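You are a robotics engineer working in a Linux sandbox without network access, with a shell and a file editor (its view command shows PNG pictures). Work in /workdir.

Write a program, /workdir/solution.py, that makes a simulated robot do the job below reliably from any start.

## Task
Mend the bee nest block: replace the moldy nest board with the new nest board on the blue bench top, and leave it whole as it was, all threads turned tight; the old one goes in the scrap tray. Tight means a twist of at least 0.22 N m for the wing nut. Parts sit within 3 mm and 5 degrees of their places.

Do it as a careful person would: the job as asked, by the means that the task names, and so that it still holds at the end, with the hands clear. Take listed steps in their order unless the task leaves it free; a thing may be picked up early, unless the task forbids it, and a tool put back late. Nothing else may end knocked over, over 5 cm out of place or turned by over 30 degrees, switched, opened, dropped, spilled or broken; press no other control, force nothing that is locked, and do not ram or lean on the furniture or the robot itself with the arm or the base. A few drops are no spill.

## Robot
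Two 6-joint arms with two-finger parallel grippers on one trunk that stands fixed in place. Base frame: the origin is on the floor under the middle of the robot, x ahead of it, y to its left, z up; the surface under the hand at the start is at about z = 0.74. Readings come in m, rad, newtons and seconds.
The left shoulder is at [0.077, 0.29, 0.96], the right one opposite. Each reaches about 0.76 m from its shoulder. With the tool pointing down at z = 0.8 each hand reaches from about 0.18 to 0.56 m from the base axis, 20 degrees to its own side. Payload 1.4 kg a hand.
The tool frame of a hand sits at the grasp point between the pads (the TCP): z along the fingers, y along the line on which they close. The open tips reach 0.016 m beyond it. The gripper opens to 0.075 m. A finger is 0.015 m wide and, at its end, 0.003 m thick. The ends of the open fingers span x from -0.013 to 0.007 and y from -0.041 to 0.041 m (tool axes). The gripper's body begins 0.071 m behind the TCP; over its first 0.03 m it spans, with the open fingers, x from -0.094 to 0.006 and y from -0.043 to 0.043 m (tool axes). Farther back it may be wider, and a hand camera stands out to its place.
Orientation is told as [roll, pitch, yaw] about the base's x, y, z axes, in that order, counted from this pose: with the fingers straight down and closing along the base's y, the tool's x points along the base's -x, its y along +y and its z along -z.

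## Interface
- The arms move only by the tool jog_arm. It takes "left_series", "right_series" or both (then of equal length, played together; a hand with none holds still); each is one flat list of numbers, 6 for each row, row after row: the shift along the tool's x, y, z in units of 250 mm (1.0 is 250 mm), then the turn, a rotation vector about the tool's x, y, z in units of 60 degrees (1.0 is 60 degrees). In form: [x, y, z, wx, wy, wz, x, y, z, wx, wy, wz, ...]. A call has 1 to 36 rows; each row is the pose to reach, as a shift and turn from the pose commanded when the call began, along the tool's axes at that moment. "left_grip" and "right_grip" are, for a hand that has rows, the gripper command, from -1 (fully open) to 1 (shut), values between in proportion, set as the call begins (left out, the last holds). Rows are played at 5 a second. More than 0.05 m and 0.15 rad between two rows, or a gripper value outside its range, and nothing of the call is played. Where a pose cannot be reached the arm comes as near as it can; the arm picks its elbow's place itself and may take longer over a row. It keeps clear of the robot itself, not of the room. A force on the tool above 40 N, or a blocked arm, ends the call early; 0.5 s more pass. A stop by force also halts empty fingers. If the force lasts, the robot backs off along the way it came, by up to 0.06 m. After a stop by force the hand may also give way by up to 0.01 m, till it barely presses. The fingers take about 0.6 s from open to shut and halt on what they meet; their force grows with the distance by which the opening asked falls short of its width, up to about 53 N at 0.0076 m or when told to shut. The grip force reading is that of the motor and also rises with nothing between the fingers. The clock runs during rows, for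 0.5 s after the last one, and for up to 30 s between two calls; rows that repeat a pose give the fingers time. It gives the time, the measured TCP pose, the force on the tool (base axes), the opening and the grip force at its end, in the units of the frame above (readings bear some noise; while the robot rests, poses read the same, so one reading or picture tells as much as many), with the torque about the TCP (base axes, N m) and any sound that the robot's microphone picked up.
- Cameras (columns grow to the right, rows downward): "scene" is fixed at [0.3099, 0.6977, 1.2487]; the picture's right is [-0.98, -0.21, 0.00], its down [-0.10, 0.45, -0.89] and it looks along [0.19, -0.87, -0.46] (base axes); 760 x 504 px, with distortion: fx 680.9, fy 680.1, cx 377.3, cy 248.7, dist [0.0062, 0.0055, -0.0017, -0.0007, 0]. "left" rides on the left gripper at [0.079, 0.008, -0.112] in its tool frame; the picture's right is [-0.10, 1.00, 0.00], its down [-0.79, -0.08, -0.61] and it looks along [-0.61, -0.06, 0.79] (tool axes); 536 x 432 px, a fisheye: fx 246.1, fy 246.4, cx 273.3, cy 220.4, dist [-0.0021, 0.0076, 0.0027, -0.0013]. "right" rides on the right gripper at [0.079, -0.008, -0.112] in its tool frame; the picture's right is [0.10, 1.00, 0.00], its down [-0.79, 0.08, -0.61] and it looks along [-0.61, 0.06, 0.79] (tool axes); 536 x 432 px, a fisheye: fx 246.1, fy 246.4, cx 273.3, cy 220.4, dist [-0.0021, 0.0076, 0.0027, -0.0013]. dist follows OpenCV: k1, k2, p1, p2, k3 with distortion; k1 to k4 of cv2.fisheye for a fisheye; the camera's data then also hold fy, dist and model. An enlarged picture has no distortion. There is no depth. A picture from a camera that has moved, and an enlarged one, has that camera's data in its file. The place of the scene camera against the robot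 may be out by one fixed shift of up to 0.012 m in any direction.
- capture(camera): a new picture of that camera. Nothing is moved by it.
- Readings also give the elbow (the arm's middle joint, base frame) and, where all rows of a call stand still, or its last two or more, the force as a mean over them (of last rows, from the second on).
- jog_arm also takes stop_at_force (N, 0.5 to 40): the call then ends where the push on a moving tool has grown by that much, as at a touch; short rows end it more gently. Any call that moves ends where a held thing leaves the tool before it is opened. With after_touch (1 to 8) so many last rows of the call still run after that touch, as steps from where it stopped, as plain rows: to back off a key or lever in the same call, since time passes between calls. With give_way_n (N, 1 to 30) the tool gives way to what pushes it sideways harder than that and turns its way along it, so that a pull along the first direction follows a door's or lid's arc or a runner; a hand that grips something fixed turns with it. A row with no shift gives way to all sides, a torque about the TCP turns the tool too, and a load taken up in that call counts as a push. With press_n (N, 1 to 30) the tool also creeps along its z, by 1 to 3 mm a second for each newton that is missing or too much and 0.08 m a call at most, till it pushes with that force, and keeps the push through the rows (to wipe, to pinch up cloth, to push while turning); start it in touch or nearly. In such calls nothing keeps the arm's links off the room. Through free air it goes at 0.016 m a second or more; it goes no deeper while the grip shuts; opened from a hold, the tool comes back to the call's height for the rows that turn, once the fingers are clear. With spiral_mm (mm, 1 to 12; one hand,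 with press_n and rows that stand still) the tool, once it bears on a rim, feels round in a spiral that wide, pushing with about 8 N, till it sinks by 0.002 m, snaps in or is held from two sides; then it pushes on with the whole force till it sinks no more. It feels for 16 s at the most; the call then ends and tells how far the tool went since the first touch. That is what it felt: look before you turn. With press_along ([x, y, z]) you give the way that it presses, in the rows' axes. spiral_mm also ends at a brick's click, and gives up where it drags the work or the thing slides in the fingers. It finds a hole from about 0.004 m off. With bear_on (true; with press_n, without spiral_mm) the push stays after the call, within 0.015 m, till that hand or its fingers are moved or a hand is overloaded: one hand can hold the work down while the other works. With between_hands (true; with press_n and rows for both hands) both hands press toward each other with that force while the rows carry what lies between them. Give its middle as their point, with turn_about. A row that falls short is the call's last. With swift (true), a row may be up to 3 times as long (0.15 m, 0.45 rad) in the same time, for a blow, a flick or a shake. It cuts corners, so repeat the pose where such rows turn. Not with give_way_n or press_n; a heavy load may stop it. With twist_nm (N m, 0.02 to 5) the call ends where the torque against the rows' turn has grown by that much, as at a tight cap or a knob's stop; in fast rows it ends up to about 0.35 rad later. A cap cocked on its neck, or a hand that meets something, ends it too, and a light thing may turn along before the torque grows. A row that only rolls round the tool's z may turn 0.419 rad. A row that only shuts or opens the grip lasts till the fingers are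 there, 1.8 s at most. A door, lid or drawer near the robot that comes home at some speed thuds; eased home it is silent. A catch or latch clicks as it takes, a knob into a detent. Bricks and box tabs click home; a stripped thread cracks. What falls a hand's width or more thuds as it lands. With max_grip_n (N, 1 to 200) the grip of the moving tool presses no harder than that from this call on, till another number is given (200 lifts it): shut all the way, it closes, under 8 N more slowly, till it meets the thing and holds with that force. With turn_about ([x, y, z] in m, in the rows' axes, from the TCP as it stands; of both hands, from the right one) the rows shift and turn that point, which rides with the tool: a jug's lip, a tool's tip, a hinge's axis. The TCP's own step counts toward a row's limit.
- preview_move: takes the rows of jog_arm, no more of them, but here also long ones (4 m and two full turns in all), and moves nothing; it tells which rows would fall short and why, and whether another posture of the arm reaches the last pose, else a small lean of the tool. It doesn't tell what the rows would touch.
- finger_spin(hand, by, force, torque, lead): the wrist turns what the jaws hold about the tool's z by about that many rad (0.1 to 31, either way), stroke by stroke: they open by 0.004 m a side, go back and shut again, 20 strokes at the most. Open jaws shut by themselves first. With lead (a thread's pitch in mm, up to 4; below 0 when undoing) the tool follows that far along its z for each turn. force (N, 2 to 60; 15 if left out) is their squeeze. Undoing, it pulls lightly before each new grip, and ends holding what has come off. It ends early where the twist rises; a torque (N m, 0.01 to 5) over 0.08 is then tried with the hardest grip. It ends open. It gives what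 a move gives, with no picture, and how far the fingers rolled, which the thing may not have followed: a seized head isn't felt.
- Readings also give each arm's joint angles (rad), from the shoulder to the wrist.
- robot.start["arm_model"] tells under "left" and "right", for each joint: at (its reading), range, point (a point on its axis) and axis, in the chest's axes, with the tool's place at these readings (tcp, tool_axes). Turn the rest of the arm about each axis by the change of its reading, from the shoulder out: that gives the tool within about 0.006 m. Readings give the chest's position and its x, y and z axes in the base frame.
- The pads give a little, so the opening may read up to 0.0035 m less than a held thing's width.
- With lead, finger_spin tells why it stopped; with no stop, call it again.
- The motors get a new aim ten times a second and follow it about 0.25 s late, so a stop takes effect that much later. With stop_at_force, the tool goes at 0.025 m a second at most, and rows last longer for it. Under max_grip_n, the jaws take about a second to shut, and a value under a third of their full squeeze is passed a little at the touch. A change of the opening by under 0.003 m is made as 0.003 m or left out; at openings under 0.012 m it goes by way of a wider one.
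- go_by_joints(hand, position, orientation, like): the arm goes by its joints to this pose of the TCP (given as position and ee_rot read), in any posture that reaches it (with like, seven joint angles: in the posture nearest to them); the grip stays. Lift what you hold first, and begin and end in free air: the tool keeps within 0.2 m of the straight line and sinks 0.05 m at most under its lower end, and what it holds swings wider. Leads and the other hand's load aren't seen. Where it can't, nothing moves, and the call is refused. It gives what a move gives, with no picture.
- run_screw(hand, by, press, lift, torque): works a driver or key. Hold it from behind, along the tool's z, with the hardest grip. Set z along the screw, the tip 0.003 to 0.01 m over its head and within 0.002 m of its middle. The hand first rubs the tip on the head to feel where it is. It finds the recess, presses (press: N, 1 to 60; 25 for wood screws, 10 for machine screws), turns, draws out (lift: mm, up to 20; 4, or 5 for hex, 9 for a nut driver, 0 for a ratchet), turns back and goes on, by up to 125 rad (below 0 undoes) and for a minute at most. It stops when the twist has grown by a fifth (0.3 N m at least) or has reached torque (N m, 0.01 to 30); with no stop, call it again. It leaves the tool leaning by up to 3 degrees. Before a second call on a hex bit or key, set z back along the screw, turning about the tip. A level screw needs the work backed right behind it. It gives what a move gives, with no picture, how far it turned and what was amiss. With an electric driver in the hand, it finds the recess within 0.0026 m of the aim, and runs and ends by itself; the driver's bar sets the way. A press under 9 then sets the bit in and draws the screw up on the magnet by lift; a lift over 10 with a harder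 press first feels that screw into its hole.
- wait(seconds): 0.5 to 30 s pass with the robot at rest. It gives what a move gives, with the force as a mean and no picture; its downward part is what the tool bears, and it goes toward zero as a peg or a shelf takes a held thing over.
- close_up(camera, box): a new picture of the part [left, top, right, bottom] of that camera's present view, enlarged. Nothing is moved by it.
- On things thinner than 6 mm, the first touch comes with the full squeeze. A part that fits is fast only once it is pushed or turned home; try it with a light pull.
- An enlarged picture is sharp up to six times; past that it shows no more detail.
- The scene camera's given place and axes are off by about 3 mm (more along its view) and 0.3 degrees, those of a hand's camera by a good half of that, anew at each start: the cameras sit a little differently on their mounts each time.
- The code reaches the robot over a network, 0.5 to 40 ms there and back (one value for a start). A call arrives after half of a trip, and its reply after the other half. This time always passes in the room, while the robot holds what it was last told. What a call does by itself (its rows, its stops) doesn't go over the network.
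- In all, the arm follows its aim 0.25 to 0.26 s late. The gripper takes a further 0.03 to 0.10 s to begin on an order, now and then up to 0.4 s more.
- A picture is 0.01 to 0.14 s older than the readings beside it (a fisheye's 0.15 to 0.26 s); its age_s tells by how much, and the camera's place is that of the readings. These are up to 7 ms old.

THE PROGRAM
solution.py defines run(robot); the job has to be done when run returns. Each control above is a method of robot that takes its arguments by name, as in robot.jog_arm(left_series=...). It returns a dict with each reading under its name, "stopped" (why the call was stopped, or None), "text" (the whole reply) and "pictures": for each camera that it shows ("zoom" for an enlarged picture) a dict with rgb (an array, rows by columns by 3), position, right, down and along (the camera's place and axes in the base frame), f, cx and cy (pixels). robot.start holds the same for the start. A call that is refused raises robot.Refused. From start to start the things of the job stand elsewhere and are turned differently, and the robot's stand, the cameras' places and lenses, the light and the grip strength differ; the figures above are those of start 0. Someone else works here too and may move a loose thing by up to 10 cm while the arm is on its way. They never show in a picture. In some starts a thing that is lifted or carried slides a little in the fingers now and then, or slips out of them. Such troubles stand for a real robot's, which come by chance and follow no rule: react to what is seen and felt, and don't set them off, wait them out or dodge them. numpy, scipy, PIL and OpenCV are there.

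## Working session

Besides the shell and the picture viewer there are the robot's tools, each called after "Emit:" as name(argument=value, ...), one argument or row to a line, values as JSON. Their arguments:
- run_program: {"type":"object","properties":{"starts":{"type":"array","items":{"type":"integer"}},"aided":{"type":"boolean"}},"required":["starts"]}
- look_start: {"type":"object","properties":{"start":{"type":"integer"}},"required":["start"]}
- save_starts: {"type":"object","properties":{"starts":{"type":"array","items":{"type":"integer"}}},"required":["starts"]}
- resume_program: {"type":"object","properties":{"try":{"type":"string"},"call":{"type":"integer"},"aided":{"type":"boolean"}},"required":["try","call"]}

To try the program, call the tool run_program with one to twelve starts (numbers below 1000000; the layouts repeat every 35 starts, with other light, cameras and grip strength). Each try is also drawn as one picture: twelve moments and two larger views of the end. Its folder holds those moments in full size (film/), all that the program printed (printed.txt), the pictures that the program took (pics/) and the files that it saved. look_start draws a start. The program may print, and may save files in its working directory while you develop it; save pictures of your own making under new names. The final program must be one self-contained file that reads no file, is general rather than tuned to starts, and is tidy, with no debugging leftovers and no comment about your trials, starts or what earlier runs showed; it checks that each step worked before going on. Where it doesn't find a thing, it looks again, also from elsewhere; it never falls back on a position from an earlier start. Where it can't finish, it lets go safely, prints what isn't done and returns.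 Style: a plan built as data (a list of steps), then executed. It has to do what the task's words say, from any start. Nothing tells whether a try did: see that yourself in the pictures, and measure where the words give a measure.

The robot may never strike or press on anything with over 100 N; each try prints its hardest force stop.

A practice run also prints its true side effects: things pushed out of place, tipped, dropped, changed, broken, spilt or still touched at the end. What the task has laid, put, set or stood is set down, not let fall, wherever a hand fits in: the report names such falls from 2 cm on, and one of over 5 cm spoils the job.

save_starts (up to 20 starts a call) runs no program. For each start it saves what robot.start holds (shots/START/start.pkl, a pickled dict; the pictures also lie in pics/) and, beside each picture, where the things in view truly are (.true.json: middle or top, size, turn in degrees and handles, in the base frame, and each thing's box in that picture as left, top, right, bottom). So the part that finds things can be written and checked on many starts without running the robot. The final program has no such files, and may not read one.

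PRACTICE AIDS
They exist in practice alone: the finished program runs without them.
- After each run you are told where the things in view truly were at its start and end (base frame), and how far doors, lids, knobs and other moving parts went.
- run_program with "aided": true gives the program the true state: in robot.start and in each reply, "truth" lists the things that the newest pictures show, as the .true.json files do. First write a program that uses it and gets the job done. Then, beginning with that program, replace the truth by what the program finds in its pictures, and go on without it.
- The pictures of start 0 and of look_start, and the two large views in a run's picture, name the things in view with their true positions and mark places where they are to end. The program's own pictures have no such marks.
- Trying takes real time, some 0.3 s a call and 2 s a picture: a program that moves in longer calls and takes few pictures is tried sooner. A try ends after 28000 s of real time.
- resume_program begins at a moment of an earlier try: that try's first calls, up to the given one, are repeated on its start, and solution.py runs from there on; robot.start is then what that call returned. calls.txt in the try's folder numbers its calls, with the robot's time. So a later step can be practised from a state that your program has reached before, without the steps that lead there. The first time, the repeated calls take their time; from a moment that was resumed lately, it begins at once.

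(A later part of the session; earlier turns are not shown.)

View /workdir/runs/015_start0/film.png

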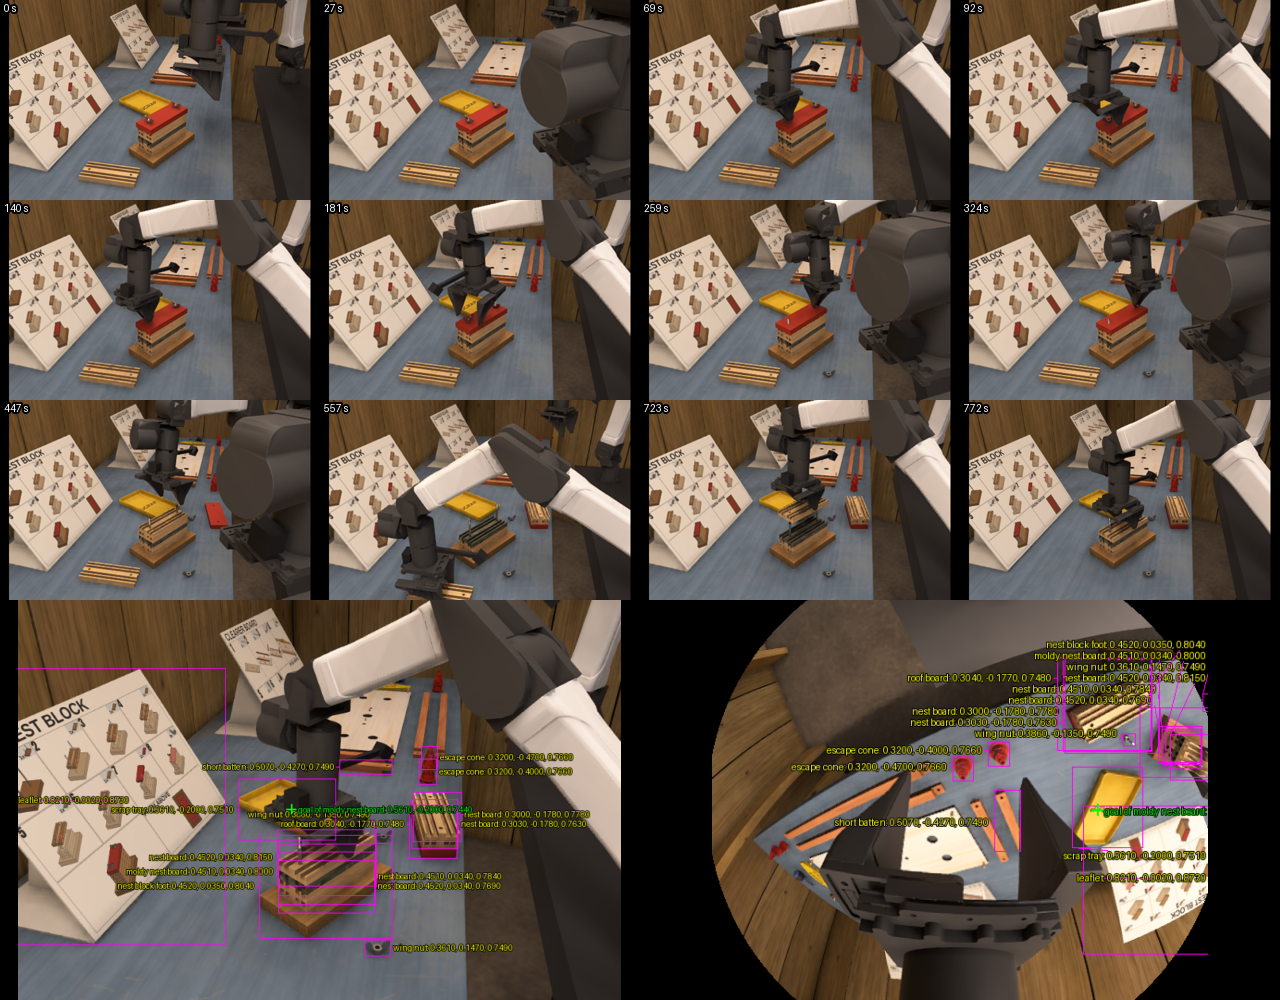

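```bash
cd /workdir; grep -n "##" runs/015_start0/log.txt | cut -c1-150; awk '$1>=96 && $1<=125' runs/015_start0/log.txt | grep -v "fit the block\|learn s" | cut -c1-170; awk '$1>=218 && $1<=262' runs/015_start0/log.txt | cut -c1-170
```

```text
24:  24   19.3 ## done: find the things on the bench
29:  28   23.2 ## done: tell which board is moldy
31:  28   23.2 ## done: bring the block within easy reach
170: 129  211.5 ## done: take off wing nut 1
315: 237  408.9 ## done: take off wing nut 2
347: 261  443.3 ## done: lay the roof aside
391: 295  482.6 ## done: lay nest board 5 aside
422: 319  517.8 ## done: lay nest board 4 aside
423: 319  517.8 ## done: put the moldy board in the scrap tray
428: 323  525.8 ## trying to put the new nest board on the block: the new nest board is not where it was
500: 398  607.9 ## trying to put the new nest board on the block: the new nest board sticks on the rods
543: 442  651.9 ## trying to put the new nest board on the block: the new nest board sticks on the rods
589: 483  693.2 ## trying to put the new nest board on the block: the new nest board sticks on the rods
665: 559  772.1 ## trying to put the new nest board on the block: the new nest board sticks on the rods
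666: 559  772.1 ## not done: put the new nest board on the block; put nest board 4 on the block; put nest board 5 on the block; put the roof on the bl
667: 559  772.1 ## end real 1124 s
  96  155.0    fit wing nut 1 l q 0.59 n 129 d [ 0.6  0.2 -0.2 -1.6  2.7  0.9] sd [0.4 0.1 0.5 4.8 4.9 2.9] 
  96  155.0   nut rise 5.39 yaw 44 TRUE d[ 2.6  8.3 -0.9] yaw 1 tilt 0
  97  156.4     line l go [ 1.7 -1.   0.9] err [ 0.1 -0.  -1.2  1.9  1.3 -0.5]
  98  157.8     grip 9 -> 12.0 F 20.6 moved [-0.   0.1  0.   0.2 -0.  -0.2]
  99  162.1   turn -90 -> 90 push 2.5 T -0.04 w 12.0 err [ 0.7  0.2 -1.   4.3 -0.1  0. ] 
  99  162.1   free? False 6.1
 100  163.4     grip 75 -> 74.7 F 0.1 moved [-0.9  0.4 -0.4  1.5  3.1  2.3]
 102  166.9    fit wing nut 1 l q 0.62 n 129 d [-0.6 -0.2  0.   1.8 -2.6 15.9] sd [0.4 0.1 0.5 4.6 4.9 2.9] 
 102  166.9   nut rise 5.89 yaw -136 TRUE d[ 2.8  9.  -1.4] yaw 1 tilt 0
 103  168.3     line l go [0.7 0.7 1. ] err [-0.1  0.8 -1.   0.9  1.9 -4. ]
 104  169.7     line l go [ 0.1 -0.8  1. ] err [-0.8  0.3 -1.6  1.9  2.9 -2.1]
 105  171.0     line l go [ 0.8 -0.3  1.6] err [ 0.  -0.  -0.4  0.5 -0.6  0.5]
 106  172.3     grip 9 -> 12.0 F 17.9 moved [ 0.3 -0.3  1.5 -1.2 -1.3  2.4]
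 107  176.6   turn -90 -> 89 push 2.5 T -0.07 w 12.0 err [ 1.2 -0.1  1.9 -0.3 -9.2 -0. ] 
 107  176.6   free? False 7.2
 108  177.9     grip 75 -> 75.0 F 0.1 moved [-0.2  0.1 -0.3  0.5  1.1  1.6]
 110  181.5    fit wing nut 1 l q 0.60 n 129 d [ 0.7  0.1  0.1 -1.4  3.2 -4.2] sd [0.4 0.1 0.5 4.8 4.8 3. ] 
 110  181.5   nut rise 6.48 yaw 43 TRUE d[ 3.1  8.1 -1. ] yaw 1 tilt 0
 111  182.9     grip 9 -> 12.0 F 19.5 moved [-0.1  0.3 -0.6  1.7  0.3  0. ]
 112  187.3   turn -90 -> 90 push 2.5 T -0.06 w 12.0 err [  2.7  -1.6   8.1  -9.8 -16.8   0. ] 
 113  187.3   free? True 16.5
 114  188.6     grip 0 -> 11.5 F 52.6 moved [ 0.  -0.  -0.1 -0.1  0.2  2.7]
 115  190.0     line l go [-1.8  0.9  2.6] err [-0.3 -0.1 -2.4 -1.6 -0.9 -0. ]
 117  190.9    fit wing nut 1 l q 0.63 n 119 d [ 0.5  1.6 -0.   0.8 16.6 31.2] sd [0.3 0.1 0.4 4.7 4.5 1.8] 
 117  190.9   held wing nut 1 moved [ 0.5  1.6 -0.   0.8 16.6 31.2] w 11.5 (482.5 76.3 870.9 | -135.2 t0.9) TRUE d[ 2.6  9.8 -1.4] yaw 1 tilt 0
 119  192.8     line l go [ 0.  0. 14.] err [-0.1  0.1 -2.2  2.5  5.  -0. ]
 120  192.8    fit wing nut 1 l q 0.63 n 111 d [-0.2  0.  -0.1  0.1  1.4  0.1] sd [0.3 0.1 0.4 4.9 4.6 1.9] 
 120  192.8   held wing nut 1 moved [-0.2  0.  -0.1  0.1  1.4  0.1] w 11.5 (481.7 76.9 881.8 | -135.2 t0.9) TRUE d[ 3.4  9.2 -0.3] yaw 1 tilt 0
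 120  192.8  spot wing nut 1 0.93 left grasp (0.4 -0.0 18.6 | 17.5 t175.0) (360.0 140.0 740.0 | 20.0 t0.0)
 122  202.6   travel l (361.1 139.1 799.8 | 37.2 t175.0) err [ 0.8 -1.   1.2  0.3  0.6 -4.7]
 123  202.6    fit wing nut 1 l q 0.57 n 111 d [ 0.1  0.1  0.1  3.  -0.4  1.8] sd [0.4 0.1 0.4 5.4 4.7 2.1] 
 123  202.6   held wing nut 1 moved [ 0.1  0.1  0.1  3.  -0.4  1.8] w 11.5 (360.8 139.1 781.3 | 19.8 t0.2) TRUE d[ 1.2  5.  -0.8] yaw 1 tilt 1
 124  205.0     line l go [ -0.8   1.  -35.3] err [-0.2  1.3  0.1  1.2 -1.1  1.2]
 125  207.1     line l go [  0.2  -1.3 -10.1] err [-0.5  0.8  3.3  0.7 -1.6 -0.4]
 218  378.1     grip 75 -> 75.0 F 0.1 moved [-0.2 -0.2 -0.5 -1.8  1.4  1.4]
 220  381.6    fit the block r q 0.59 n 193 d [-0.1  0.4  0.4  1.4 -3.3 -0.9] sd [0.2 0.1 0.2 1.1 1.8 1.4] 
 220  381.6    learn s 1 (448.9 27.6 740.0 | 58.2 t0.0) TRUE d[ 3.1  7.4 -0.5] yaw 1 tilt 0 
 220  381.6    fit wing nut 2 r q 0.61 n 127 d [-1.5 -0.1  0.1  0.5 -5.6 -2.7] sd [0.4 0.2 0.5 4.9 5.  3.7] 
 220  381.6   nut rise 6.44 yaw -72 TRUE d[ 3.7  6.7 -0.9] yaw 1 tilt 0
 221  383.1     line r go [-2.  -1.1  1.4] err [-0.4 -0.9 -1.7 -3.4  4.2 -1.3]
 222  384.4     line r go [0.4 0.9 1.7] err [ 0.6 -0.1 -0.6  0.3 -0.5 -1.5]
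 223  385.7     grip 9 -> 12.0 F 20.7 moved [ 0.3  0.3  0.7  1.8 -2.4  0. ]
 224  390.0   turn -90 -> 90 push 2.5 T -0.03 w 12.0 err [-0.   2.2  7.   8.4 -8.9 -0. ] 
 225  390.0    fit the block r q 0.69 n 435 d [ 0.4  0.5 -1.5  5.6 -0.6 -7.2] sd [0.1 0.1 0.2 0.9 1.6 0.9] 
 225  390.0   free? True 13.9
 226  391.5     grip 0 -> 11.5 F 51.6 moved [-0.2 -0.1  0.3 -0.4  0.4  0.1]
 227  392.8     line r go [-0.8 -2.2  4.9] err [-1.3 -0.2 -1.1 -2.3  3.3  5.1]
 228  394.5     line r go [ 0.  0. 14.] err [-1.2 -1.1 -2.9 -3.8  4.5 -0.2]
 229  394.5    fit wing nut 2 r q 0.65 n 92 d [-1.5  0.2 -0.2 -5.5 -7.7  2.8] sd [0.4 0.2 0.4 6.1 4.4 2.9] 
 229  394.5   held wing nut 2 moved [-1.5  0.2 -0.2 -5.5 -7.7  2.8] w 11.5 (415.9 -24.6 881.8 | 108.4 t0.3) TRUE d[ 3.1  6.6 -1.3] yaw 2 tilt 0
 229  394.5  spot wing nut 2 0.94 right grasp (-0.1 -0.1 20.1 | -160.7 t170.3) (380.0 -140.0 740.0 | 40.0 t0.0)
 230  400.1   travel r (380.9 -140.0 801.5 | -120.8 t170.2) err [ 1.   0.2  1.4  0.8 -0.6 -2.7]
 231  400.1    fit wing nut 2 r q 0.52 n 105 d [ 0.1  0.1 -0.2 -1.6 -1.5  3. ] sd [0.4 0.2 0.4 5.9 5.  3. ] 
 231  400.1   held wing nut 2 moved [ 0.1  0.1 -0.2 -1.6 -1.5  3. ] w 11.5 (381.0 -139.7 781.2 | 40.0 t0.2) TRUE d[ 5.   5.7 -0.7] yaw 1 tilt 0
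 232  402.5     line r go [ -1.   -0.3 -35.2] err [-0.5 -0.4  0.5  1.4 -3.3 -0.2]
 233  404.6     line r go [  0.5   0.4 -10.5] err [ 0.4  0.   3.6  1.3 -3.4 -0.4]
 235  406.8     grip 75 -> 75.0 F 0.1 moved [-0.2 -0.2  0.1 -0.5  0.9 -0.1]
 236  408.9     line r go [ 0.  0. 40.] err [-0.9 -0.3 -0.7 -1.5  3.4  0.3]
 237  408.9    fit wing nut 2 r q 0.60 n 145 d [-0.3  0.1  0.5  2.3 -9.3  3. ] sd [0.4 0.2 0.5 4.3 5.6 2.6] 
 237  408.9    learn s 0 (380.3 -140.0 740.0 | 40.1 t0.0) TRUE d[ 5.7  5.  -0.5] yaw 1 tilt 0 
 237  408.9 ## done: take off wing nut 2
 237  408.9  spot the roof 0.85 right grasp (-31.7 0.0 19.9 | 180.0 t172.0) (300.0 -180.0 740.0 | 100.0 t0.0)
 238  415.3   travel r (432.8 0.5 903.9 | -121.9 t171.9) err [ 0.6 -0.2 -1.  -0.2 -3.1 -0.5]
 239  415.3    fit the block r q 0.74 n 307 d [ 2.2  0.2  0.9  4.9 -5.4 -3.8] sd [0.1 0.1 0.2 1.2 0.9 1. ] 
 239  415.3    learn s 3 (449.7 28.3 740.0 | 58.0 t0.0) TRUE d[ 2.3  6.7 -0.5] yaw 1 tilt 0 
 240  417.4     line r go [  0.3   1.2 -24.4] err [-0.8 -0.5 -0.8 -3.5  2.1  0.9]
 241  417.4    fit the block r q 0.72 n 307 d [ 0.4  0.   0.6  0.7 -0.5  0.4] sd [0.1 0.1 0.2 1.1 0.8 0.9] 
 241  417.4    learn s 0 (449.9 28.5 740.0 | 58.0 t0.0) TRUE d[ 2.1  6.5 -0.5] yaw 1 tilt 0 
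 242  419.4     line r go [  1.    0.7 -20.7] err [ 0.4  0.8  0.6  0.3 -1.3  0.8]
 243  419.4    fit the block r q 0.71 n 281 d [ 0.2  0.2  0.5  0.7 -0.9  0.3] sd [0.1 0.1 0.2 1.  0.8 0.9] 
 243  419.4    learn s 1 (449.8 28.6 740.0 | 58.0 t0.0) TRUE d[ 2.2  6.4 -0.5] yaw 1 tilt 0 
 244  420.9     grip 0 -> 57.0 F 53.2 moved [ 0.1 -0.   1.1  0.1 -0.4 -0.2]
 245  422.4     line r go [-0.2  0.1 13. ] err [-0.5 -0.7  0.2 -2.1  2.4 -0. ]
 246  423.9     line r go [ 0.5  0.7 12.9] err [-0.2 -0.4 -2.7 -1.7  2.2 -0.2]
 247  425.4     line r go [ 0.2  0.4 11.6] err [-0.9 -0.9 -2.3 -4.7  5.9 -0.2]
 248  426.8     line r go [0.9 0.9 2.3] err [-1.3 -1.2 -1.1 -5.4  6.5 -0.2]
 250  427.7    fit the roof r q 0.86 n 116 d [ 0.   0.   2.4 -3.5  3.2 -0.2] sd [0.1 0.1 0.1 5.5 1.6 0.8] 
 250  427.7   held the roof moved [ 0.   0.   2.4 -3.5  3.2 -0.2] w 57.0 (447.3 26.3 872.9 | 58.0 t1.0) TRUE d[ 2.6  6.5 -0.9] yaw 1 tilt 1
 251  427.7    fit the block r q 0.60 n 188 d [ 0.2 -0.4  0.2 -5.5 -2.8 -1.7] sd [0.1 0.1 0.3 1.5 1.1 1.2] 
 251  427.7    learn s 4 (449.3 28.2 740.0 | 57.9 t0.0) TRUE d[ 2.7  6.8 -0.5] yaw 1 tilt 0 
 252  429.6     line r go [ 0.  0. 14.] err [-0.6 -0.4 -0.8 -0.8  1.3  0.1]
 253  429.6    fit the roof r q 0.86 n 97 d [ 0.  -0.   0.  -2.  -0.1  0.1] sd [0.1 0.1 0.2 5.6 2.7 1. ] 
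 253  429.6   held the roof moved [ 0.  -0.   0.  -2.  -0.1  0.1] w 57.0 (446.2 25.6 885.8 | 58.0 t1.2) TRUE d[ 2.7  6.3 -0.7] yaw 1 tilt 1
 254  434.4   travel r (304.5 -210.9 797.7 | -80.1 t171.8) err [-1.  -0.5 -0.9 -1.   2.2 -1.5]
 255  434.4    fit the roof r q 0.83 n 97 d [ 0.   0.1  0.1  1.6 -0.8  0.2] sd [0.1 0.1 0.2 5.2 2.6 0.9] 
 255  434.4   held the roof moved [ 0.   0.1  0.1  1.6 -0.8  0.2] w 57.0 (299.0 -180.5 779.1 | 99.9 t0.2) TRUE d[ 6.   4.5 -0.1] yaw 1 tilt 0
 256  436.8     line r go [  1.    0.5 -33.1] err [-0.8 -1.1 -0.  -6.4  8.8 -3.3]
 257  438.9     line r go [  0.8   1.1 -10. ] err [-2.1 -0.8  3.  -4.1  9.5  4.1]
 259  441.2     grip 75 -> 75.0 F 0.0 moved [ 0.1  0.1  0.   0.2 -0.6  0.1]
 260  443.3     line r go [ 0.  0. 40.] err [ 0.9  0.5  1.1  0.9 -1.2  0.6]
 261  443.3    fit the roof r q 0.85 n 154 d [-0.6  1.  -0.2  9.2  9.4  0.9] sd [0.1 0.1 0.2 6.2 1.8 0.9] 
 261  443.3    learn s 6 (297.6 -180.5 740.0 | 100.3 t0.0) TRUE d[6.4 3.5 0. ] yaw 1 tilt 0 
 261  443.3 ## done: lay the roof aside
 261  443.3  transfer nest board 5 1.00 right grasp (-31.7 0.0 19.9 | 180.0 t172.0) (297.6 -180.5 756.0 | 100.3 t0.0)
 262  446.6   travel r (432.2 1.8 905.3 | -122.0 t171.8) err [-0.2  0.9  0.4  1.5 -2.8  1.6]
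```

```bash
cd /workdir; awk '$1>=319 && $1<=398' runs/015_start0/log.txt | cut -c1-160
```

```text
 319  517.8    fit nest board 4 r q 0.79 n 280 d [-0.5  0.1  0.4  7.1  8.9 -0.6] sd [0.1 0.1 0.2 5.6 1.7 0.6] 
 319  517.8    learn s 8 (292.6 -182.0 771.0 | 100.2 t0.0) TRUE d[ 7.4  4.  -0.5] yaw 1 tilt 0 
 319  517.8 ## done: lay nest board 4 aside
 319  517.8 ## done: put the moldy board in the scrap tray
 319  517.8  transfer the new nest board 0.87 left grasp (-16.7 0.0 19.9 | 180.0 t172.0) (447.6 27.4 792.0 | -122.3 t0.0)
 321  525.8   travel l (548.7 184.5 802.0 | -179.5 t171.9) err [ 0.1  0.8  2.1  1.3 -1.7 -1. ]
 322  525.8    fit the new nest board l q 0.03 n 280 d [-2.8  8.5 -0.3 -0.1 -1.4 -1.4] sd [0.4 0.2 0.7 9.8 8.3 1.9] FAILED
 323  525.8    fit the new nest board l q 0.04 n 280 d [-2.8 14.1 -0.2 -0.2 -0.9 -3.6] sd [0.5 0.2 0.7 9.8 8.5 2.3] FAILED
 323  525.8 ## trying to put the new nest board on the block: the new nest board is not where it was
 324  528.7     line l go [ 0.  0. 59.] err [ 0.5 -0.1  0.5 -1.2 -4.8 -0. ]
 325  531.9   travel l (298.2 170.5 1004.3 | -180.0 t162.9) err [ 1.7  0.5  2.8 -2.3 -2.4 -0.2]
 327  531.9    fit the block l q 0.09 n 555 d [  7.1   8.9  14.   88.3 -19.4 -79.8] sd [1.1 0.2 0.9 3.3 8.9 1.3] FAILED
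 328  531.9    fit the block l q 0.70 n 521 d [  0.3  -6.5  -0.2  -0.7  -4.3 -33.5] sd [0.1 0.2 0.2 2.2 2.2 2.1] 
 328  531.9    learn s 2 (448.0 27.1 740.0 | 57.8 t0.0) TRUE d[ 4.   7.9 -0.5] yaw 1 tilt 0 
 329  531.9    fit the new nest board l q 0.83 n 279 d [6.1 3.7 0.5 7.1 7.1 4.5] sd [0.5 0.1 0.5 6.9 2.4 0.9] 
 329  531.9    learn s 5 (515.3 239.4 740.0 | 0.2 t0.0) TRUE d[-0.3  9.6 -0.5] yaw 1 tilt 0 
 330  535.5   travel l (267.5 337.3 1002.4 | -160.0 t162.6) err [ 0.8 -1.5  0.9  0.1 -8.2 -0.3]
 332  535.5    fit the block l q 0.25 n 515 d [  1.3  -9.4  20.7 -57.4  21.6 -64.9] sd [0.3 1.  0.7 7.4 5.1 5.2] FAILED
 333  535.5    fit the block l q 0.17 n 582 d [   4.4   26.3   -1.2  286.5  -38.1 -193.1] sd [ 8.   0.4  2.7  7.5 10.4  2.8] FAILED
 334  535.5    fit the block l q 0.15 n 580 d [  0.1  -7.6  10.5  22.1 -25.   16.2] sd [0.2 3.  1.1 8.5 3.1 6. ] FAILED
 336  541.6   travel r (297.2 -169.9 998.5 | 180.0 t163.2) err [ 0.7  0.1 -3.  -0.8  3.3 -0.6]
 338  541.6    fit the block r q 0.09 n 585 d [ -12.3    4.8   -2.9 -119.1   41.5   59.7] sd [1.2 1.5 0.8 3.9 4.8 7.1] FAILED
 339  541.6    fit the block r q 0.76 n 585 d [ 15.4  -5.6  -2.9  -2.7   6.1 -37.2] sd [0.3 0.1 0.3 1.5 1.9 0.8] 
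 339  541.6    learn s 8 (448.6 27.3 740.0 | 57.8 t0.0) TRUE d[ 3.4  7.7 -0.5] yaw 1 tilt 0 
 340  544.9   travel r (268.5 -338.4 1004.0 | 160.1 t162.5) err [ 1.7  0.4  2.5 -1.2 -9.   2.2]
 342  544.9    fit the block r q 0.73 n 625 d [ 21.4   1.8  -2.8  -3.5   5.1 -39.7] sd [0.7 0.1 0.5 2.  2.8 1. ] 
 342  544.9    learn s 7 (448.8 27.9 740.0 | 57.8 t0.0)  
 342  544.9  transfer the new nest board 0.92 left grasp (-15.0 0.0 20.0 | 180.0 t180.0) (448.8 27.9 792.0 | 57.8 t0.0)
 344  552.8   travel l (500.5 239.3 799.7 | -179.4 t179.5) err [ 0.2 -1.1 -0.3 -7.9  1.1  4.6]
 345  552.8    fit the new nest board l q 0.86 n 280 d [-1.2  0.7 -0.1  2.2  7.5 -0.6] sd [0.1 0.1 0.2 6.3 2.2 0.6] 
 345  552.8    learn s 2 (515.5 240.7 740.0 | 0.2 t0.0) TRUE d[-0.5  8.3 -0.5] yaw 1 tilt 0 
 346  554.7     line l go [ -1.1   1.8 -17.9] err [ 1.  -0.  -0.   0.8 -2.3 -0.7]
 347  554.7    fit the new nest board l q 0.83 n 280 d [ 0.7 -0.3  0.7  1.7  0.7  0.9] sd [0.1 0.1 0.1 5.8 2.  0.6] 
 347  554.7    learn s 1 (516.1 240.4 740.0 | 0.3 t0.0) TRUE d[-1.1  8.6 -0.5] yaw 1 tilt 0 
 348  556.7     line l go [ -0.3  -0.3 -21.4] err [-0.5  0.1  0.6  0.2  4.8 -0.4]
 349  556.7    fit the new nest board l q 0.86 n 227 d [-0.4  0.   0.1  2.6 -1.6 -0.6] sd [0.1 0.1 0.2 6.1 2.9 0.7] 
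 349  556.7    learn s 1 (515.7 240.4 740.0 | 0.3 t0.0) TRUE d[-0.7  8.6 -0.5] yaw 1 tilt 0 
 350  558.7     grip 0 -> 57.3 F 52.8 moved [ 1.1 -0.1 -0.5 -0.1 -5.2  0.1]
 351  560.8     line l go [ 0.  0. 35.] err [-2.8  0.4 -5.3  1.7 12.5  0. ]
 352  560.8    fit the new nest board l q 0.83 n 213 d [ 0.5 -0.2  0.3  3.6 -2.  -0.4] sd [0.1 0.1 0.2 8.5 2.9 0.7] 
 352  560.8   held the new nest board moved [ 0.5 -0.2  0.3  3.6 -2.  -0.4] w 57.3 (513.1 240.7 769.8 | 0.2 t0.7) TRUE d[-0.2  8.3  0.7] yaw 1 tilt 0
 353  565.9   travel l (440.4 15.6 903.3 | -122.3 t179.6) err [-0.5 -0.2 -3.4  4.3  8.4 -2. ]
 354  565.9    fit the new nest board l q 0.81 n 210 d [ 0.   0.   0.   2.8 -0.7  0. ] sd [0.1 0.1 0.2 8.5 3.3 0.8] 
 354  565.9   held the new nest board moved [ 0.   0.   0.   2.8 -0.7  0. ] w 57.3 (448.1 27.8 883.6 | 57.7 t0.7) TRUE d[ 3.8  8.3 -3.1] yaw 1 tilt 1
 355  565.9    fit the block l q 0.66 n 130 d [-1.2 -0.7  2.1 -8.  -7.4 -1.4] sd [0.1 0.2 0.5 3.  1.8 1.3] 
 355  565.9    learn s 7 (448.3 27.5 740.0 | 57.8 t0.0) TRUE d[ 3.7  7.5 -0.5] yaw 1 tilt 0 
 356  567.7     line l go [-0.2 -1.5 -7.3] err [-0.   1.  -2.   5.5 -0.7 -2.6]
 364  576.6   line_up calls 8 drop 5.8 aim [0. 0. 0.] landing (0.5 -0.2 128.5 | 0.0 t0.5)
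 365  576.6    fit the new nest board l q 0.82 n 210 d [ 0.  -0.  -0.   0.8  0.6 -0. ] sd [0.1 0.1 0.2 8.5 3.3 0.8] 
 365  576.6   held the new nest board moved [ 0.  -0.  -0.   0.8  0.6 -0. ] w 57.3 (449.7 27.2 874.3 | 57.8 t0.2) TRUE d[4.3 7.8 0.2] yaw 1 tilt 1
 366  576.6    fit the block l q 0.72 n 156 d [-0.8  0.8 -0.6 -2.2 -2.2 -0.9] sd [0.1 0.1 0.4 2.7 1.8 1.1] 
 366  576.6    learn s 2 (447.4 27.3 740.0 | 57.8 t0.0) TRUE d[ 4.6  7.7 -0.5] yaw 1 tilt 0 
 374  585.8   line_up calls 8 drop 8.1 aim [0. 0. 0.] landing (0.5 -0.2 128.5 | -0.1 t0.8)
 375  587.3     dip 11.1 went [ -1.5   1.1 -12.2  14.8  22.5   0.4]
 376  588.8     dip 3.5 went [ 0.4 -0.2 -2.4  1.   1.6  0. ]
 377  590.3     line l go [ -0.6  -0.5 -13. ] err [ 0.6 -0.3 -2.3  8.3  3.7 -0.8]
 378  591.9     line l go [ -0.6   0.3 -12.9] err [ 1.1  0.9 -0.4  2.9 -1.5  2.8]
 379  593.4     line l go [ -1.1  -0.9 -13. ] err [ 0.3 -0.1 -2.8  4.3  1.7 -3.2]
 380  594.9     line l go [ -0.3   0.1 -13. ] err [-0.  -0.9  3.2 -3.   0.5 -0.1]
 381  596.4     line l go [  0.    0.9 -13. ] err [-0.3 -0.5 11.  -2.5 -0.5  0.6]
 383  597.4    fit the new nest board l q 0.80 n 202 d [-0.1 -0.  -0.1 -2.8  5.3 -0. ] sd [0.1 0.1 0.2 8.7 2.9 0.8] 
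 383  597.4   held the new nest board moved [-0.1 -0.  -0.1 -2.8  5.3 -0. ] w 57.3 (446.9 26.7 806.9 | 57.8 t0.5) TRUE d[4.1 8.2 0.6] yaw 1 tilt 0
 384  597.4    fit the block l q 0.68 n 148 d [-0.2 -0.2 -2.   0.3 -1.4 -0.2] sd [0.1 0.1 0.3 5.9 2.3 1.4] 
 384  597.4    learn s 4 (447.9 26.7 740.0 | 57.8 t0.0) TRUE d[ 4.1  8.3 -0.5] yaw 1 tilt 0 
 385  599.1     line l go [  0.6   0.  -13.1] err [-0.7 -0.1 11.3 -7.9 -1.8  0.3]
 387  600.0    fit the new nest board l q 0.81 n 200 d [ 0.   0.   0.1  1.2 -0.6  0.1] sd [0.1 0.1 0.2 8.7 3.  0.8] 
 387  600.0   held the new nest board moved [ 0.   0.   0.1  1.2 -0.6  0.1] w 57.3 (447.3 26.3 808.2 | 57.8 t0.5) TRUE d[ 3.7  8.7 -0.7] yaw 1 tilt 0
 388  600.0    fit the block l q 0.67 n 130 d [-0.1  0.  -1.6  1.5 -0.3 -0.5] sd [0.1 0.1 0.5 5.7 2.3 1.3] 
 388  600.0    learn s 3 (448.2 26.3 740.0 | 57.8 t0.0) TRUE d[ 3.8  8.7 -0.5] yaw 1 tilt 0 
 389  601.7     line l go [  0.7   0.1 -13.1] err [-0.9 -0.  11.2 -6.4 -0.5 -0.3]
 391  602.6    fit the new nest board l q 0.81 n 202 d [-0.   0.   0.   0.1 -0.1  0. ] sd [0.1 0.1 0.2 8.6 3.  0.8] 
 391  602.6   held the new nest board moved [-0.   0.   0.   0.1 -0.1  0. ] w 57.3 (446.9 26.2 808.4 | 57.8 t0.4) TRUE d[ 4.1  8.7 -0.9] yaw 1 tilt 0
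 392  602.6    fit the block l q 0.65 n 145 d [-0.2  0.7 -0.8 -0.3 -0.8 -1.2] sd [0.1 0.1 0.3 5.6 2.4 1.4] 
 392  602.6    learn s 1 (447.9 26.3 740.0 | 57.8 t0.0) TRUE d[ 4.1  8.7 -0.5] yaw 1 tilt 0 
 393  604.4     line l go [  0.7   0.1 -13.1] err [-0.7 -0.4 11.5 -7.7 -0.4 -0.2]
 395  605.3    fit the new nest board l q 0.80 n 202 d [-0.   0.   0.  -0.1  0.5 -0. ] sd [0.1 0.1 0.2 8.7 3.1 0.8] 
 395  605.3   held the new nest board moved [-0.   0.   0.  -0.1  0.5 -0. ] w 57.3 (446.8 26.0 808.6 | 57.8 t0.4) TRUE d[ 4.1  9.  -1.1] yaw 1 tilt 0
 396  605.3    fit the block l q 0.68 n 147 d [-0.2  0.3 -0.6  0.2 -1.  -0.6] sd [0.1 0.1 0.3 5.4 2.2 1.3] 
 396  605.3    learn s 1 (447.7 26.1 740.0 | 57.8 t0.0) TRUE d[ 4.3  8.9 -0.5] yaw 1 tilt 0 
 397  607.0     line l go [  0.7   0.1 -13.1] err [-0.8 -0.2 11.7 -7.8 -1.2  0.3]
 398  607.9 ## trying to put the new nest board on the block: the new nest board sticks on the rods
```

```bash
cd /workdir; awk '$1>=262 && $1<=300' runs/015_start1/log.txt | cut -c1-170; echo; awk '$1>=152 && $1<=200' runs/015_start5/log.txt | cut -c1-170
```

```text
 262  454.7    fit nest board 5 l q 0.79 n 251 d [-0.   0.  -0.   1.2  0.7  0.2] sd [0.1 0.1 0.1 5.7 1.9 0.6] 
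 262  454.7   held nest board 5 moved [-0.   0.  -0.   1.2  0.7  0.2] w 57.4 (518.1 78.7 797.2 | 60.1 t0.1) TRUE d[ 8.9  7.2 -1.7] yaw 1 tilt 0
 263  457.2     line l go [  0.    2.  -35.2] err [-0.1  0.8  0.  -0.5 -1.3  1.7]
 264  459.3     line l go [  0.1  -0.8 -10. ] err [-1.8  0.9  3.8  3.1  6.9  0.3]
 266  461.6     grip 75 -> 74.9 F 0.0 moved [-0.1 -0.1  0.   0.1  0.1 -0.2]
 267  463.7     line l go [ 0.  0. 40.] err [-0.7  0.5 -1.1  1.7  2.3  0.1]
 268  463.7    fit nest board 5 l q 0.83 n 266 d [-0.1  0.9  1.3 -0.9  1.8 -0.7] sd [0.1 0.1 0.2 6.6 2.  0.7] 
 268  463.7    learn s 1 (515.2 82.3 756.0 | 60.0 t0.0) TRUE d[ 9.8  7.7 -0.5] yaw 1 tilt 0 
 268  463.7 ## done: lay nest board 5 aside
 268  463.7  transfer nest board 4 1.00 left grasp (-16.7 0.0 19.9 | 180.0 t172.0) (515.2 82.3 771.0 | 60.0 t0.0)
 269  466.8   travel l (370.7 69.5 901.9 | -115.0 t172.1) err [-0.5  0.1 -2.9  0.8  6.  -0.7]
 270  466.8    fit the block l q 0.72 n 478 d [ 0.9  0.7 -0.6  3.7 -2.5  0.6] sd [0.1 0.1 0.2 1.4 1.  0.7] 
 270  466.8    learn s 1 (378.7 84.7 740.0 | 65.1 t0.0) TRUE d[ 9.3  3.3 -0.5] yaw 1 tilt 0 
 271  469.3     line l go [  0.6   0.6 -53.7] err [ 0.8 -1.   1.7 -0.   1.2 -0.9]
 272  469.3    fit the block l q 0.72 n 475 d [-0.1 -1.2  0.9 -2.7 -1.1  0.8] sd [0.1 0.1 0.1 1.4 0.9 0.7] 
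 272  469.3    learn s 1 (379.0 84.4 740.0 | 65.1 t0.0) TRUE d[ 9.   3.6 -0.5] yaw 1 tilt 0 
 273  471.4     line l go [ -0.1   0.5 -22.9] err [ 1.4 -0.6  2.2 -0.5 -5.6  2.5]
 274  471.4    fit the block l q 0.71 n 463 d [-0.1 -0.1  0.6  0.2 -0.6  0.9] sd [0.1 0.1 0.1 1.3 0.9 0.7] 
 274  471.4    learn s 1 (379.0 84.2 740.0 | 65.2 t0.0) TRUE d[ 9.   3.8 -0.5] yaw 1 tilt 0 
 275  473.1     line l go [-1.3  0.4 -1.8] err [ 0.6 -0.1 -0.3 -0.9 -4.1 -0.9]
 276  474.4     grip 0 -> 57.1 F 55.7 moved [-0.1  0.   0.1  0.1  0.1 -0.1]
 277  475.8 STOP stopped in row 5 (left hand): the held thing left the tool; the commanded pose is now the measured one
 277  475.8 ## trying to lay nest board 4 aside: the left arm stopped short: stopped in row 5 (left hand): the held thing left the tool; the commanded pose is now the mea
 279  477.9     grip 75 -> 74.9 F 0.1 moved [ 0.1  0.  -0.2  0.3  0.   0. ]
 280  480.9     line l go [ 0.   0.  78.6] err [-0.4  0.1  0.6 -0.8 -0.7 -3.1]
 281  483.4   travel l (297.7 170.6 1004.4 | -179.9 t162.5) err [ 1.2  0.6  3.  -1.2 -7.9  2.1]
 283  483.4    fit the block l q 0.14 n 588 d [ 12.1   9.1   8.3 -10.7 -23.7  22.9] sd [ 3.5  1.4  1.5  9.2 10.1  9.6] FAILED
 284  483.4    fit the block l q 0.17 n 589 d [ -2.1  -1.3  14.4 -14.1  18.1 -40. ] sd [1.5 2.5 1.1 6.2 3.2 6.8] FAILED
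 285  483.4    fit nest board 4 l none FAILED
 286  486.8   travel l (265.8 338.7 1002.7 | -160.2 t162.8) err [-0.9 -0.1  1.2  2.5 -2.6 -3.4]
 288  486.8    fit the block l q 0.15 n 518 d [-11.4 -13.6  -6.8  71.5  17.9 -33.5] sd [0.2 0.8 0.5 3.9 4.9 7.1] FAILED
 289  486.8    fit the block l q 0.32 n 551 d [ -0.4   3.    4.8 100.5  18.1 -14.9] sd [0.3 0.8 0.6 5.7 5.6 5. ] FAILED
 290  486.8    fit the block l q 0.05 n 592 d [ -9.2  -9.    6.3  28.2   0.4 -35.9] sd [ 3.2  4.3  1.9  7.3  6.  12.9] FAILED
 292  493.2   travel r (298.1 -169.2 999.6 | 179.8 t163.3) err [ 1.6  0.8 -1.8 -4.1  4.9 -5.5]
 294  493.2    fit the block r q 0.24 n 591 d [ 11.6   6.4 -11.1 -99.5  97.2  20.5] sd [1.7 1.3 0.9 4.9 4.5 5.7] FAILED
 295  493.2    fit the block r q 0.49 n 626 d [-19.5   3.    1.3  18.8  -6.3   8.6] sd [0.5 0.1 0.4 1.6 3.5 1.1] 
 295  493.2    learn s 41 (380.9 84.6 740.0 | 65.8 t0.0) TRUE d[ 7.1  3.4 -0.5] yaw 0 tilt 0 
 296  496.6   travel r (268.3 -339.5 1003.6 | 159.6 t162.5) err [ 1.6 -0.7  2.1 -3.2 -8.9 -6.4]
 298  496.6    fit the block r q 0.07 n 631 d [-23.9 -25.7  -7.8 108.6  12.5  -6.6] sd [0.8 0.2 0.8 3.7 7.  1.8] FAILED
 299  496.6    fit the block r q 0.12 n 557 d [-13.5  -0.3  11.5  83.   31.3 -49.5] sd [ 0.4  1.6  0.6  3.6  4.2 10.5] FAILED
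 300  496.6    fit the block r q 0.14 n 628 d [ -7.7 -10.1  -8.3  76.5  56.4  30.9] sd [3.  0.3 0.8 4.1 5.6 2.2] FAILED

 153  260.8    fit the block l q 0.86 n 79 d [-0.2 -0.5  0.9 -1.2  2.2 -0. ] sd [0.2 0.2 0.2 1.3 3.2 1.4] 
 153  260.8    learn s 1 (479.2 103.3 740.0 | 63.7 t0.0) TRUE d[ 6.8 -6.3 -0.5] yaw -2 tilt 0 
 153  260.8    fit wing nut 2 l q 0.59 n 121 d [ 0.7  0.1 -0.2 -0.7  5.1 17.1] sd [0.4 0.1 0.5 4.8 5.  2.8] 
 153  260.8   nut rise 1.16 yaw 40 TRUE d[ 5.5 -6.3 -0.7] yaw -1 tilt 0
 154  262.2     grip 9 -> 12.0 F 21.9 moved [-0.6  0.3 -0.7  2.   2.  -1.1]
 155  266.6   turn -90 -> 89 push 0.0 T -0.05 w 12.0 err [ 0.8 -0.3 -0.4  0.8 -1.6 -0. ] 
 156  267.9     grip 75 -> 74.9 F 0.1 moved [-0.5  0.6 -0.4  1.1  1.7  0.5]
 158  271.4    fit the block l q 0.86 n 78 d [-0.1 -0.1  0.5 -0.3  2.3  1.5] sd [0.2 0.1 0.2 1.3 3.2 1.4] 
 158  271.4    learn s 0 (479.3 103.4 740.0 | 63.7 t0.0) TRUE d[ 6.7 -6.4 -0.5] yaw -2 tilt 0 
 158  271.4    fit wing nut 2 l q 0.60 n 121 d [-0.7 -0.1  0.   0.5 -4.2  6.9] sd [0.4 0.1 0.5 4.8 5.  3. ] 
 158  271.4   nut rise 1.71 yaw -140 TRUE d[ 5.4 -6.4 -1.2] yaw -2 tilt 0
 159  272.9     line l go [ 1.2 -0.5  0.7] err [ 1.  -0.9  0.9 -2.8 -4.8 -0.2]
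 160  274.2     line l go [-1.   0.9 -0.9] err [-2.5  1.1 -2.6  5.9  8.  -0.8]
 161  275.5     line l go [ 2.5 -1.1  2.6] err [ 1.1 -0.9  2.1 -2.7 -4.5 -0.1]
 162  276.9     grip 9 -> 11.7 F 21.6 moved [-0.3  0.2 -0.   0.9  1.3  0.1]
 163  277.9 STOP stopped in row 4 (left hand): the held thing left the tool; the commanded pose is now the measured one
 163  277.9 ## trying to take off wing nut 2: the left arm stopped short: stopped in row 4 (left hand): the held thing left the tool; the commanded pose is now the measur
 165  280.0     grip 75 -> 74.9 F 0.0 moved [ 1.  -0.6  0.4 -2.8 -3.7  1.7]
 166  282.1     line l go [ 0.   0.  40.4] err [ 1.  -0.8 -0.  -4.7 -6.7 -0.2]
 167  283.8   travel l (455.0 52.8 910.4 | 57.7 t174.0) err [ 0.8  0.4  0.8 -0.8 -0.2 -0.9]
 168  283.8    fit the block l q 0.80 n 142 d [-0.  -0.6  0.4  5.3  0.3 10.9] sd [0.3 0.1 0.2 1.2 2.7 0.9] 
 168  283.8    learn s 4 (481.1 102.4 740.0 | 64.3 t0.0) TRUE d[ 4.9 -6.4 -0.5] yaw -1 tilt 0 
 169  283.8    fit the block l q 0.75 n 78 d [ 0.1  0.2  0.3  3.   1.  -0.1] sd [0.3 0.1 0.2 1.2 3.  1.5] 
 169  283.8    learn s 2 (481.5 102.2 740.0 | 64.3 t0.0) TRUE d[ 4.5 -6.2 -0.5] yaw -1 tilt 0 
 169  283.8    fit wing nut 2 l q 0.72 n 134 d [  0.6   0.7   0.6   0.9   4.2 649.6] sd [0.4 0.1 0.7 4.4 5.2 2.5] 
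 169  283.8   nut rise 2.26 yaw 57 TRUE d[ 3.7 -6.  -1.8] yaw -1 tilt 0
 170  286.7     line l go [  1.   -1.2 -35. ] err [-0.5  0.2  0.7 -0.5 -0.5 -1.3]
 171  286.7    fit the block l q 0.84 n 76 d [-0.3  0.8  0.2  1.2  0.6 -0.1] sd [0.3 0.2 0.2 1.3 3.2 1.5] 
 171  286.7    learn s 1 (481.0 102.1 740.0 | 64.2 t0.0) TRUE d[ 5.  -6.1 -0.5] yaw -1 tilt 0 
 171  286.7    fit wing nut 2 l q 0.61 n 124 d [ 0.5  0.3 -0.7  0.3  3.4  1.9] sd [0.5 0.1 0.6 4.7 5.2 2.7] 
 171  286.7   nut rise 1.51 yaw 58 TRUE d[ 4.2 -5.9 -1. ] yaw -2 tilt 0
 172  288.1     line l go [-0.3 -0.1 -1.3] err [-1.2  0.9 -2.5  2.5  3.4 -0.5]
 173  289.4     line l go [ 1.2 -0.9  2.5] err [ 0.3 -0.3 -0.8  1.1  1.5 -1.2]
 174  290.8     grip 9 -> 12.0 F 22.3 moved [-0.4  0.4  1.   1.5  2.  -0.1]
 175  295.1   turn -90 -> 89 push 0.0 T -0.04 w 12.0 err [ 0.6 -0.8  0.3 -2.5  4.3 -0. ] 
 176  296.4     grip 75 -> 74.9 F 0.0 moved [-1.3  0.7 -0.5  0.4  3.1  0.3]
 178  299.9    fit the block l q 0.86 n 76 d [-0.8 -0.6  0.4 -1.5  2.1  2.4] sd [0.3 0.2 0.2 1.3 3.3 1.5] 
 178  299.9    learn s 0 (481.0 101.8 740.0 | 64.4 t0.0) TRUE d[ 6.  -5.8 -0.5] yaw -1 tilt 0 
 178  299.9    fit wing nut 2 l q 0.66 n 128 d [ -0.6  -0.1   0.1   0.7  -4.1 -35.2] sd [0.5 0.1 0.6 4.3 5.  2.3] 
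 178  299.9   nut rise 2.12 yaw -125 TRUE d[ 4.1 -5.5 -0.6] yaw -1 tilt 0
 179  301.4     line l go [ 0.5 -1.2  0.7] err [-0.5  0.8 -0.6  2.2  1.7 -0.5]
 180  302.7     grip 9 -> 12.0 F 20.8 moved [ 0.1 -0.3  0.6 -1.1 -1.6 -0.5]
 181  307.0   turn -90 -> 89 push 0.0 T -0.01 w 12.0 err [ 0.3 -0.6  0.1 -1.8  1.7 -0. ] 
 182  308.4     grip 75 -> 74.9 F 0.1 moved [-0.1  0.4 -0.5  0.8  0.9  3.5]
 184  311.9    fit the block l q 0.85 n 75 d [-0.3 -0.7  0.5 -2.3  1.8  0.1] sd [0.3 0.2 0.2 1.3 3.3 1.5] 
 184  311.9    learn s 0 (480.9 101.8 740.0 | 64.4 t0.0) TRUE d[ 6.1 -6.8 -0.5] yaw -1 tilt 0 
 184  311.9    fit wing nut 2 l q 0.60 n 121 d [   0.6    0.1   -0.1   -2.2    4.4 -184.6] sd [0.4 0.1 0.5 4.7 5.  2.8] 
 184  311.9   nut rise 2.50 yaw 44 TRUE d[ 4.1 -5.5 -1. ] yaw -1 tilt 0
 185  313.3     grip 9 -> 11.7 F 22.8 moved [-0.3  0.4 -0.4  1.7  0.8 -0.1]
 186  317.7   turn -90 -> 90 push 0.0 T 0.00 w 11.7 err [ 0.3 -0.4 -0.3  1.7  1.3  0. ] 
 187  319.0     grip 75 -> 74.9 F 0.1 moved [-0.2 -0.1 -0.2 -1.8 -0.2  0.1]
 189  322.5    fit the block l q 0.83 n 78 d [-0.2 -0.4  0.7 -3.7  0.3 -2.2] sd [0.2 0.2 0.2 1.3 3.1 1.5] 
 189  322.5    learn s 1 (480.4 102.0 740.0 | 64.3 t0.0) TRUE d[ 6.6 -7.  -0.5] yaw -1 tilt 0 
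 189  322.5    fit wing nut 2 l q 0.62 n 122 d [ -0.7   0.    0.1   0.7  -4.  -31.9] sd [0.4 0.1 0.5 4.6 4.9 2.8] 
 189  322.5   nut rise 3.07 yaw -138 TRUE d[ 4.7 -5.7 -0.6] yaw -1 tilt 0
 190  324.0     line l go [-2.   0.6 -0.1] err [ 0.2  0.   0.8 -0.9 -1.9 -1.1]
 191  325.3     grip 9 -> 11.7 F 21.4 moved [-0.4  0.  -0.4  0.6  1.3  0.4]
 192  329.6   turn -90 -> 90 push 0.0 T -0.08 w 11.7 err [ 1.2 -0.8  0.4 -4.  -1.6  0. ] 
 193  331.0     grip 75 -> 74.9 F 0.0 moved [ 0.1  0.3 -0.2  0.2  0.4  4. ]
 195  334.5    fit the block l q 0.85 n 76 d [-0.3 -0.5  0.6 -4.2  0.8 -2.3] sd [0.3 0.2 0.2 1.4 3.4 1.5] 
 195  334.5    learn s 1 (479.9 102.2 740.0 | 64.2 t0.0) TRUE d[ 7.1 -7.2 -0.5] yaw -1 tilt 0 
 195  334.5    fit wing nut 2 l q 0.61 n 125 d [  0.8  -0.3   0.1  -1.1   4.6 -18.4] sd [0.4 0.1 0.5 4.7 4.9 2.9] 
 195  334.5   nut rise 3.64 yaw 40 TRUE d[ 6.3 -7.  -1.1] yaw -1 tilt 0
 196  335.9     grip 9 -> 12.0 F 18.2 moved [ 0.3 -0.3 -0.2 -0.7 -1.8 -0.5]
 197  340.3   turn -90 -> 90 push 0.0 T -0.03 w 12.0 err [ 0.5 -1.2 -0.3 -4.  -0.3  0. ] 
 198  341.6     grip 75 -> 74.9 F 0.0 moved [ 0.3 -0.   0.6 -1.6 -1.   0.6]
 200  345.1    fit the block l q 0.83 n 78 d [-0.2 -0.7  0.6 -4.2  0.9  0.3] sd [0.3 0.2 0.2 1.3 3.6 1.5] 
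 200  345.1    learn s 1 (479.6 102.3 740.0 | 64.2 t0.0) TRUE d[ 7.4 -7.3 -0.5] yaw -1 tilt 0 
 200  345.1    fit wing nut 2 l q 0.59 n 127 d [ -0.8   0.3  -0.1   1.2  -4.5 -14.7] sd [0.4 0.1 0.5 4.7 4.9 2.9] 
 200  345.1   nut rise 4.05 yaw -141 TRUE d[ 5.6 -7.1 -0.6] yaw -1 tilt 0
```

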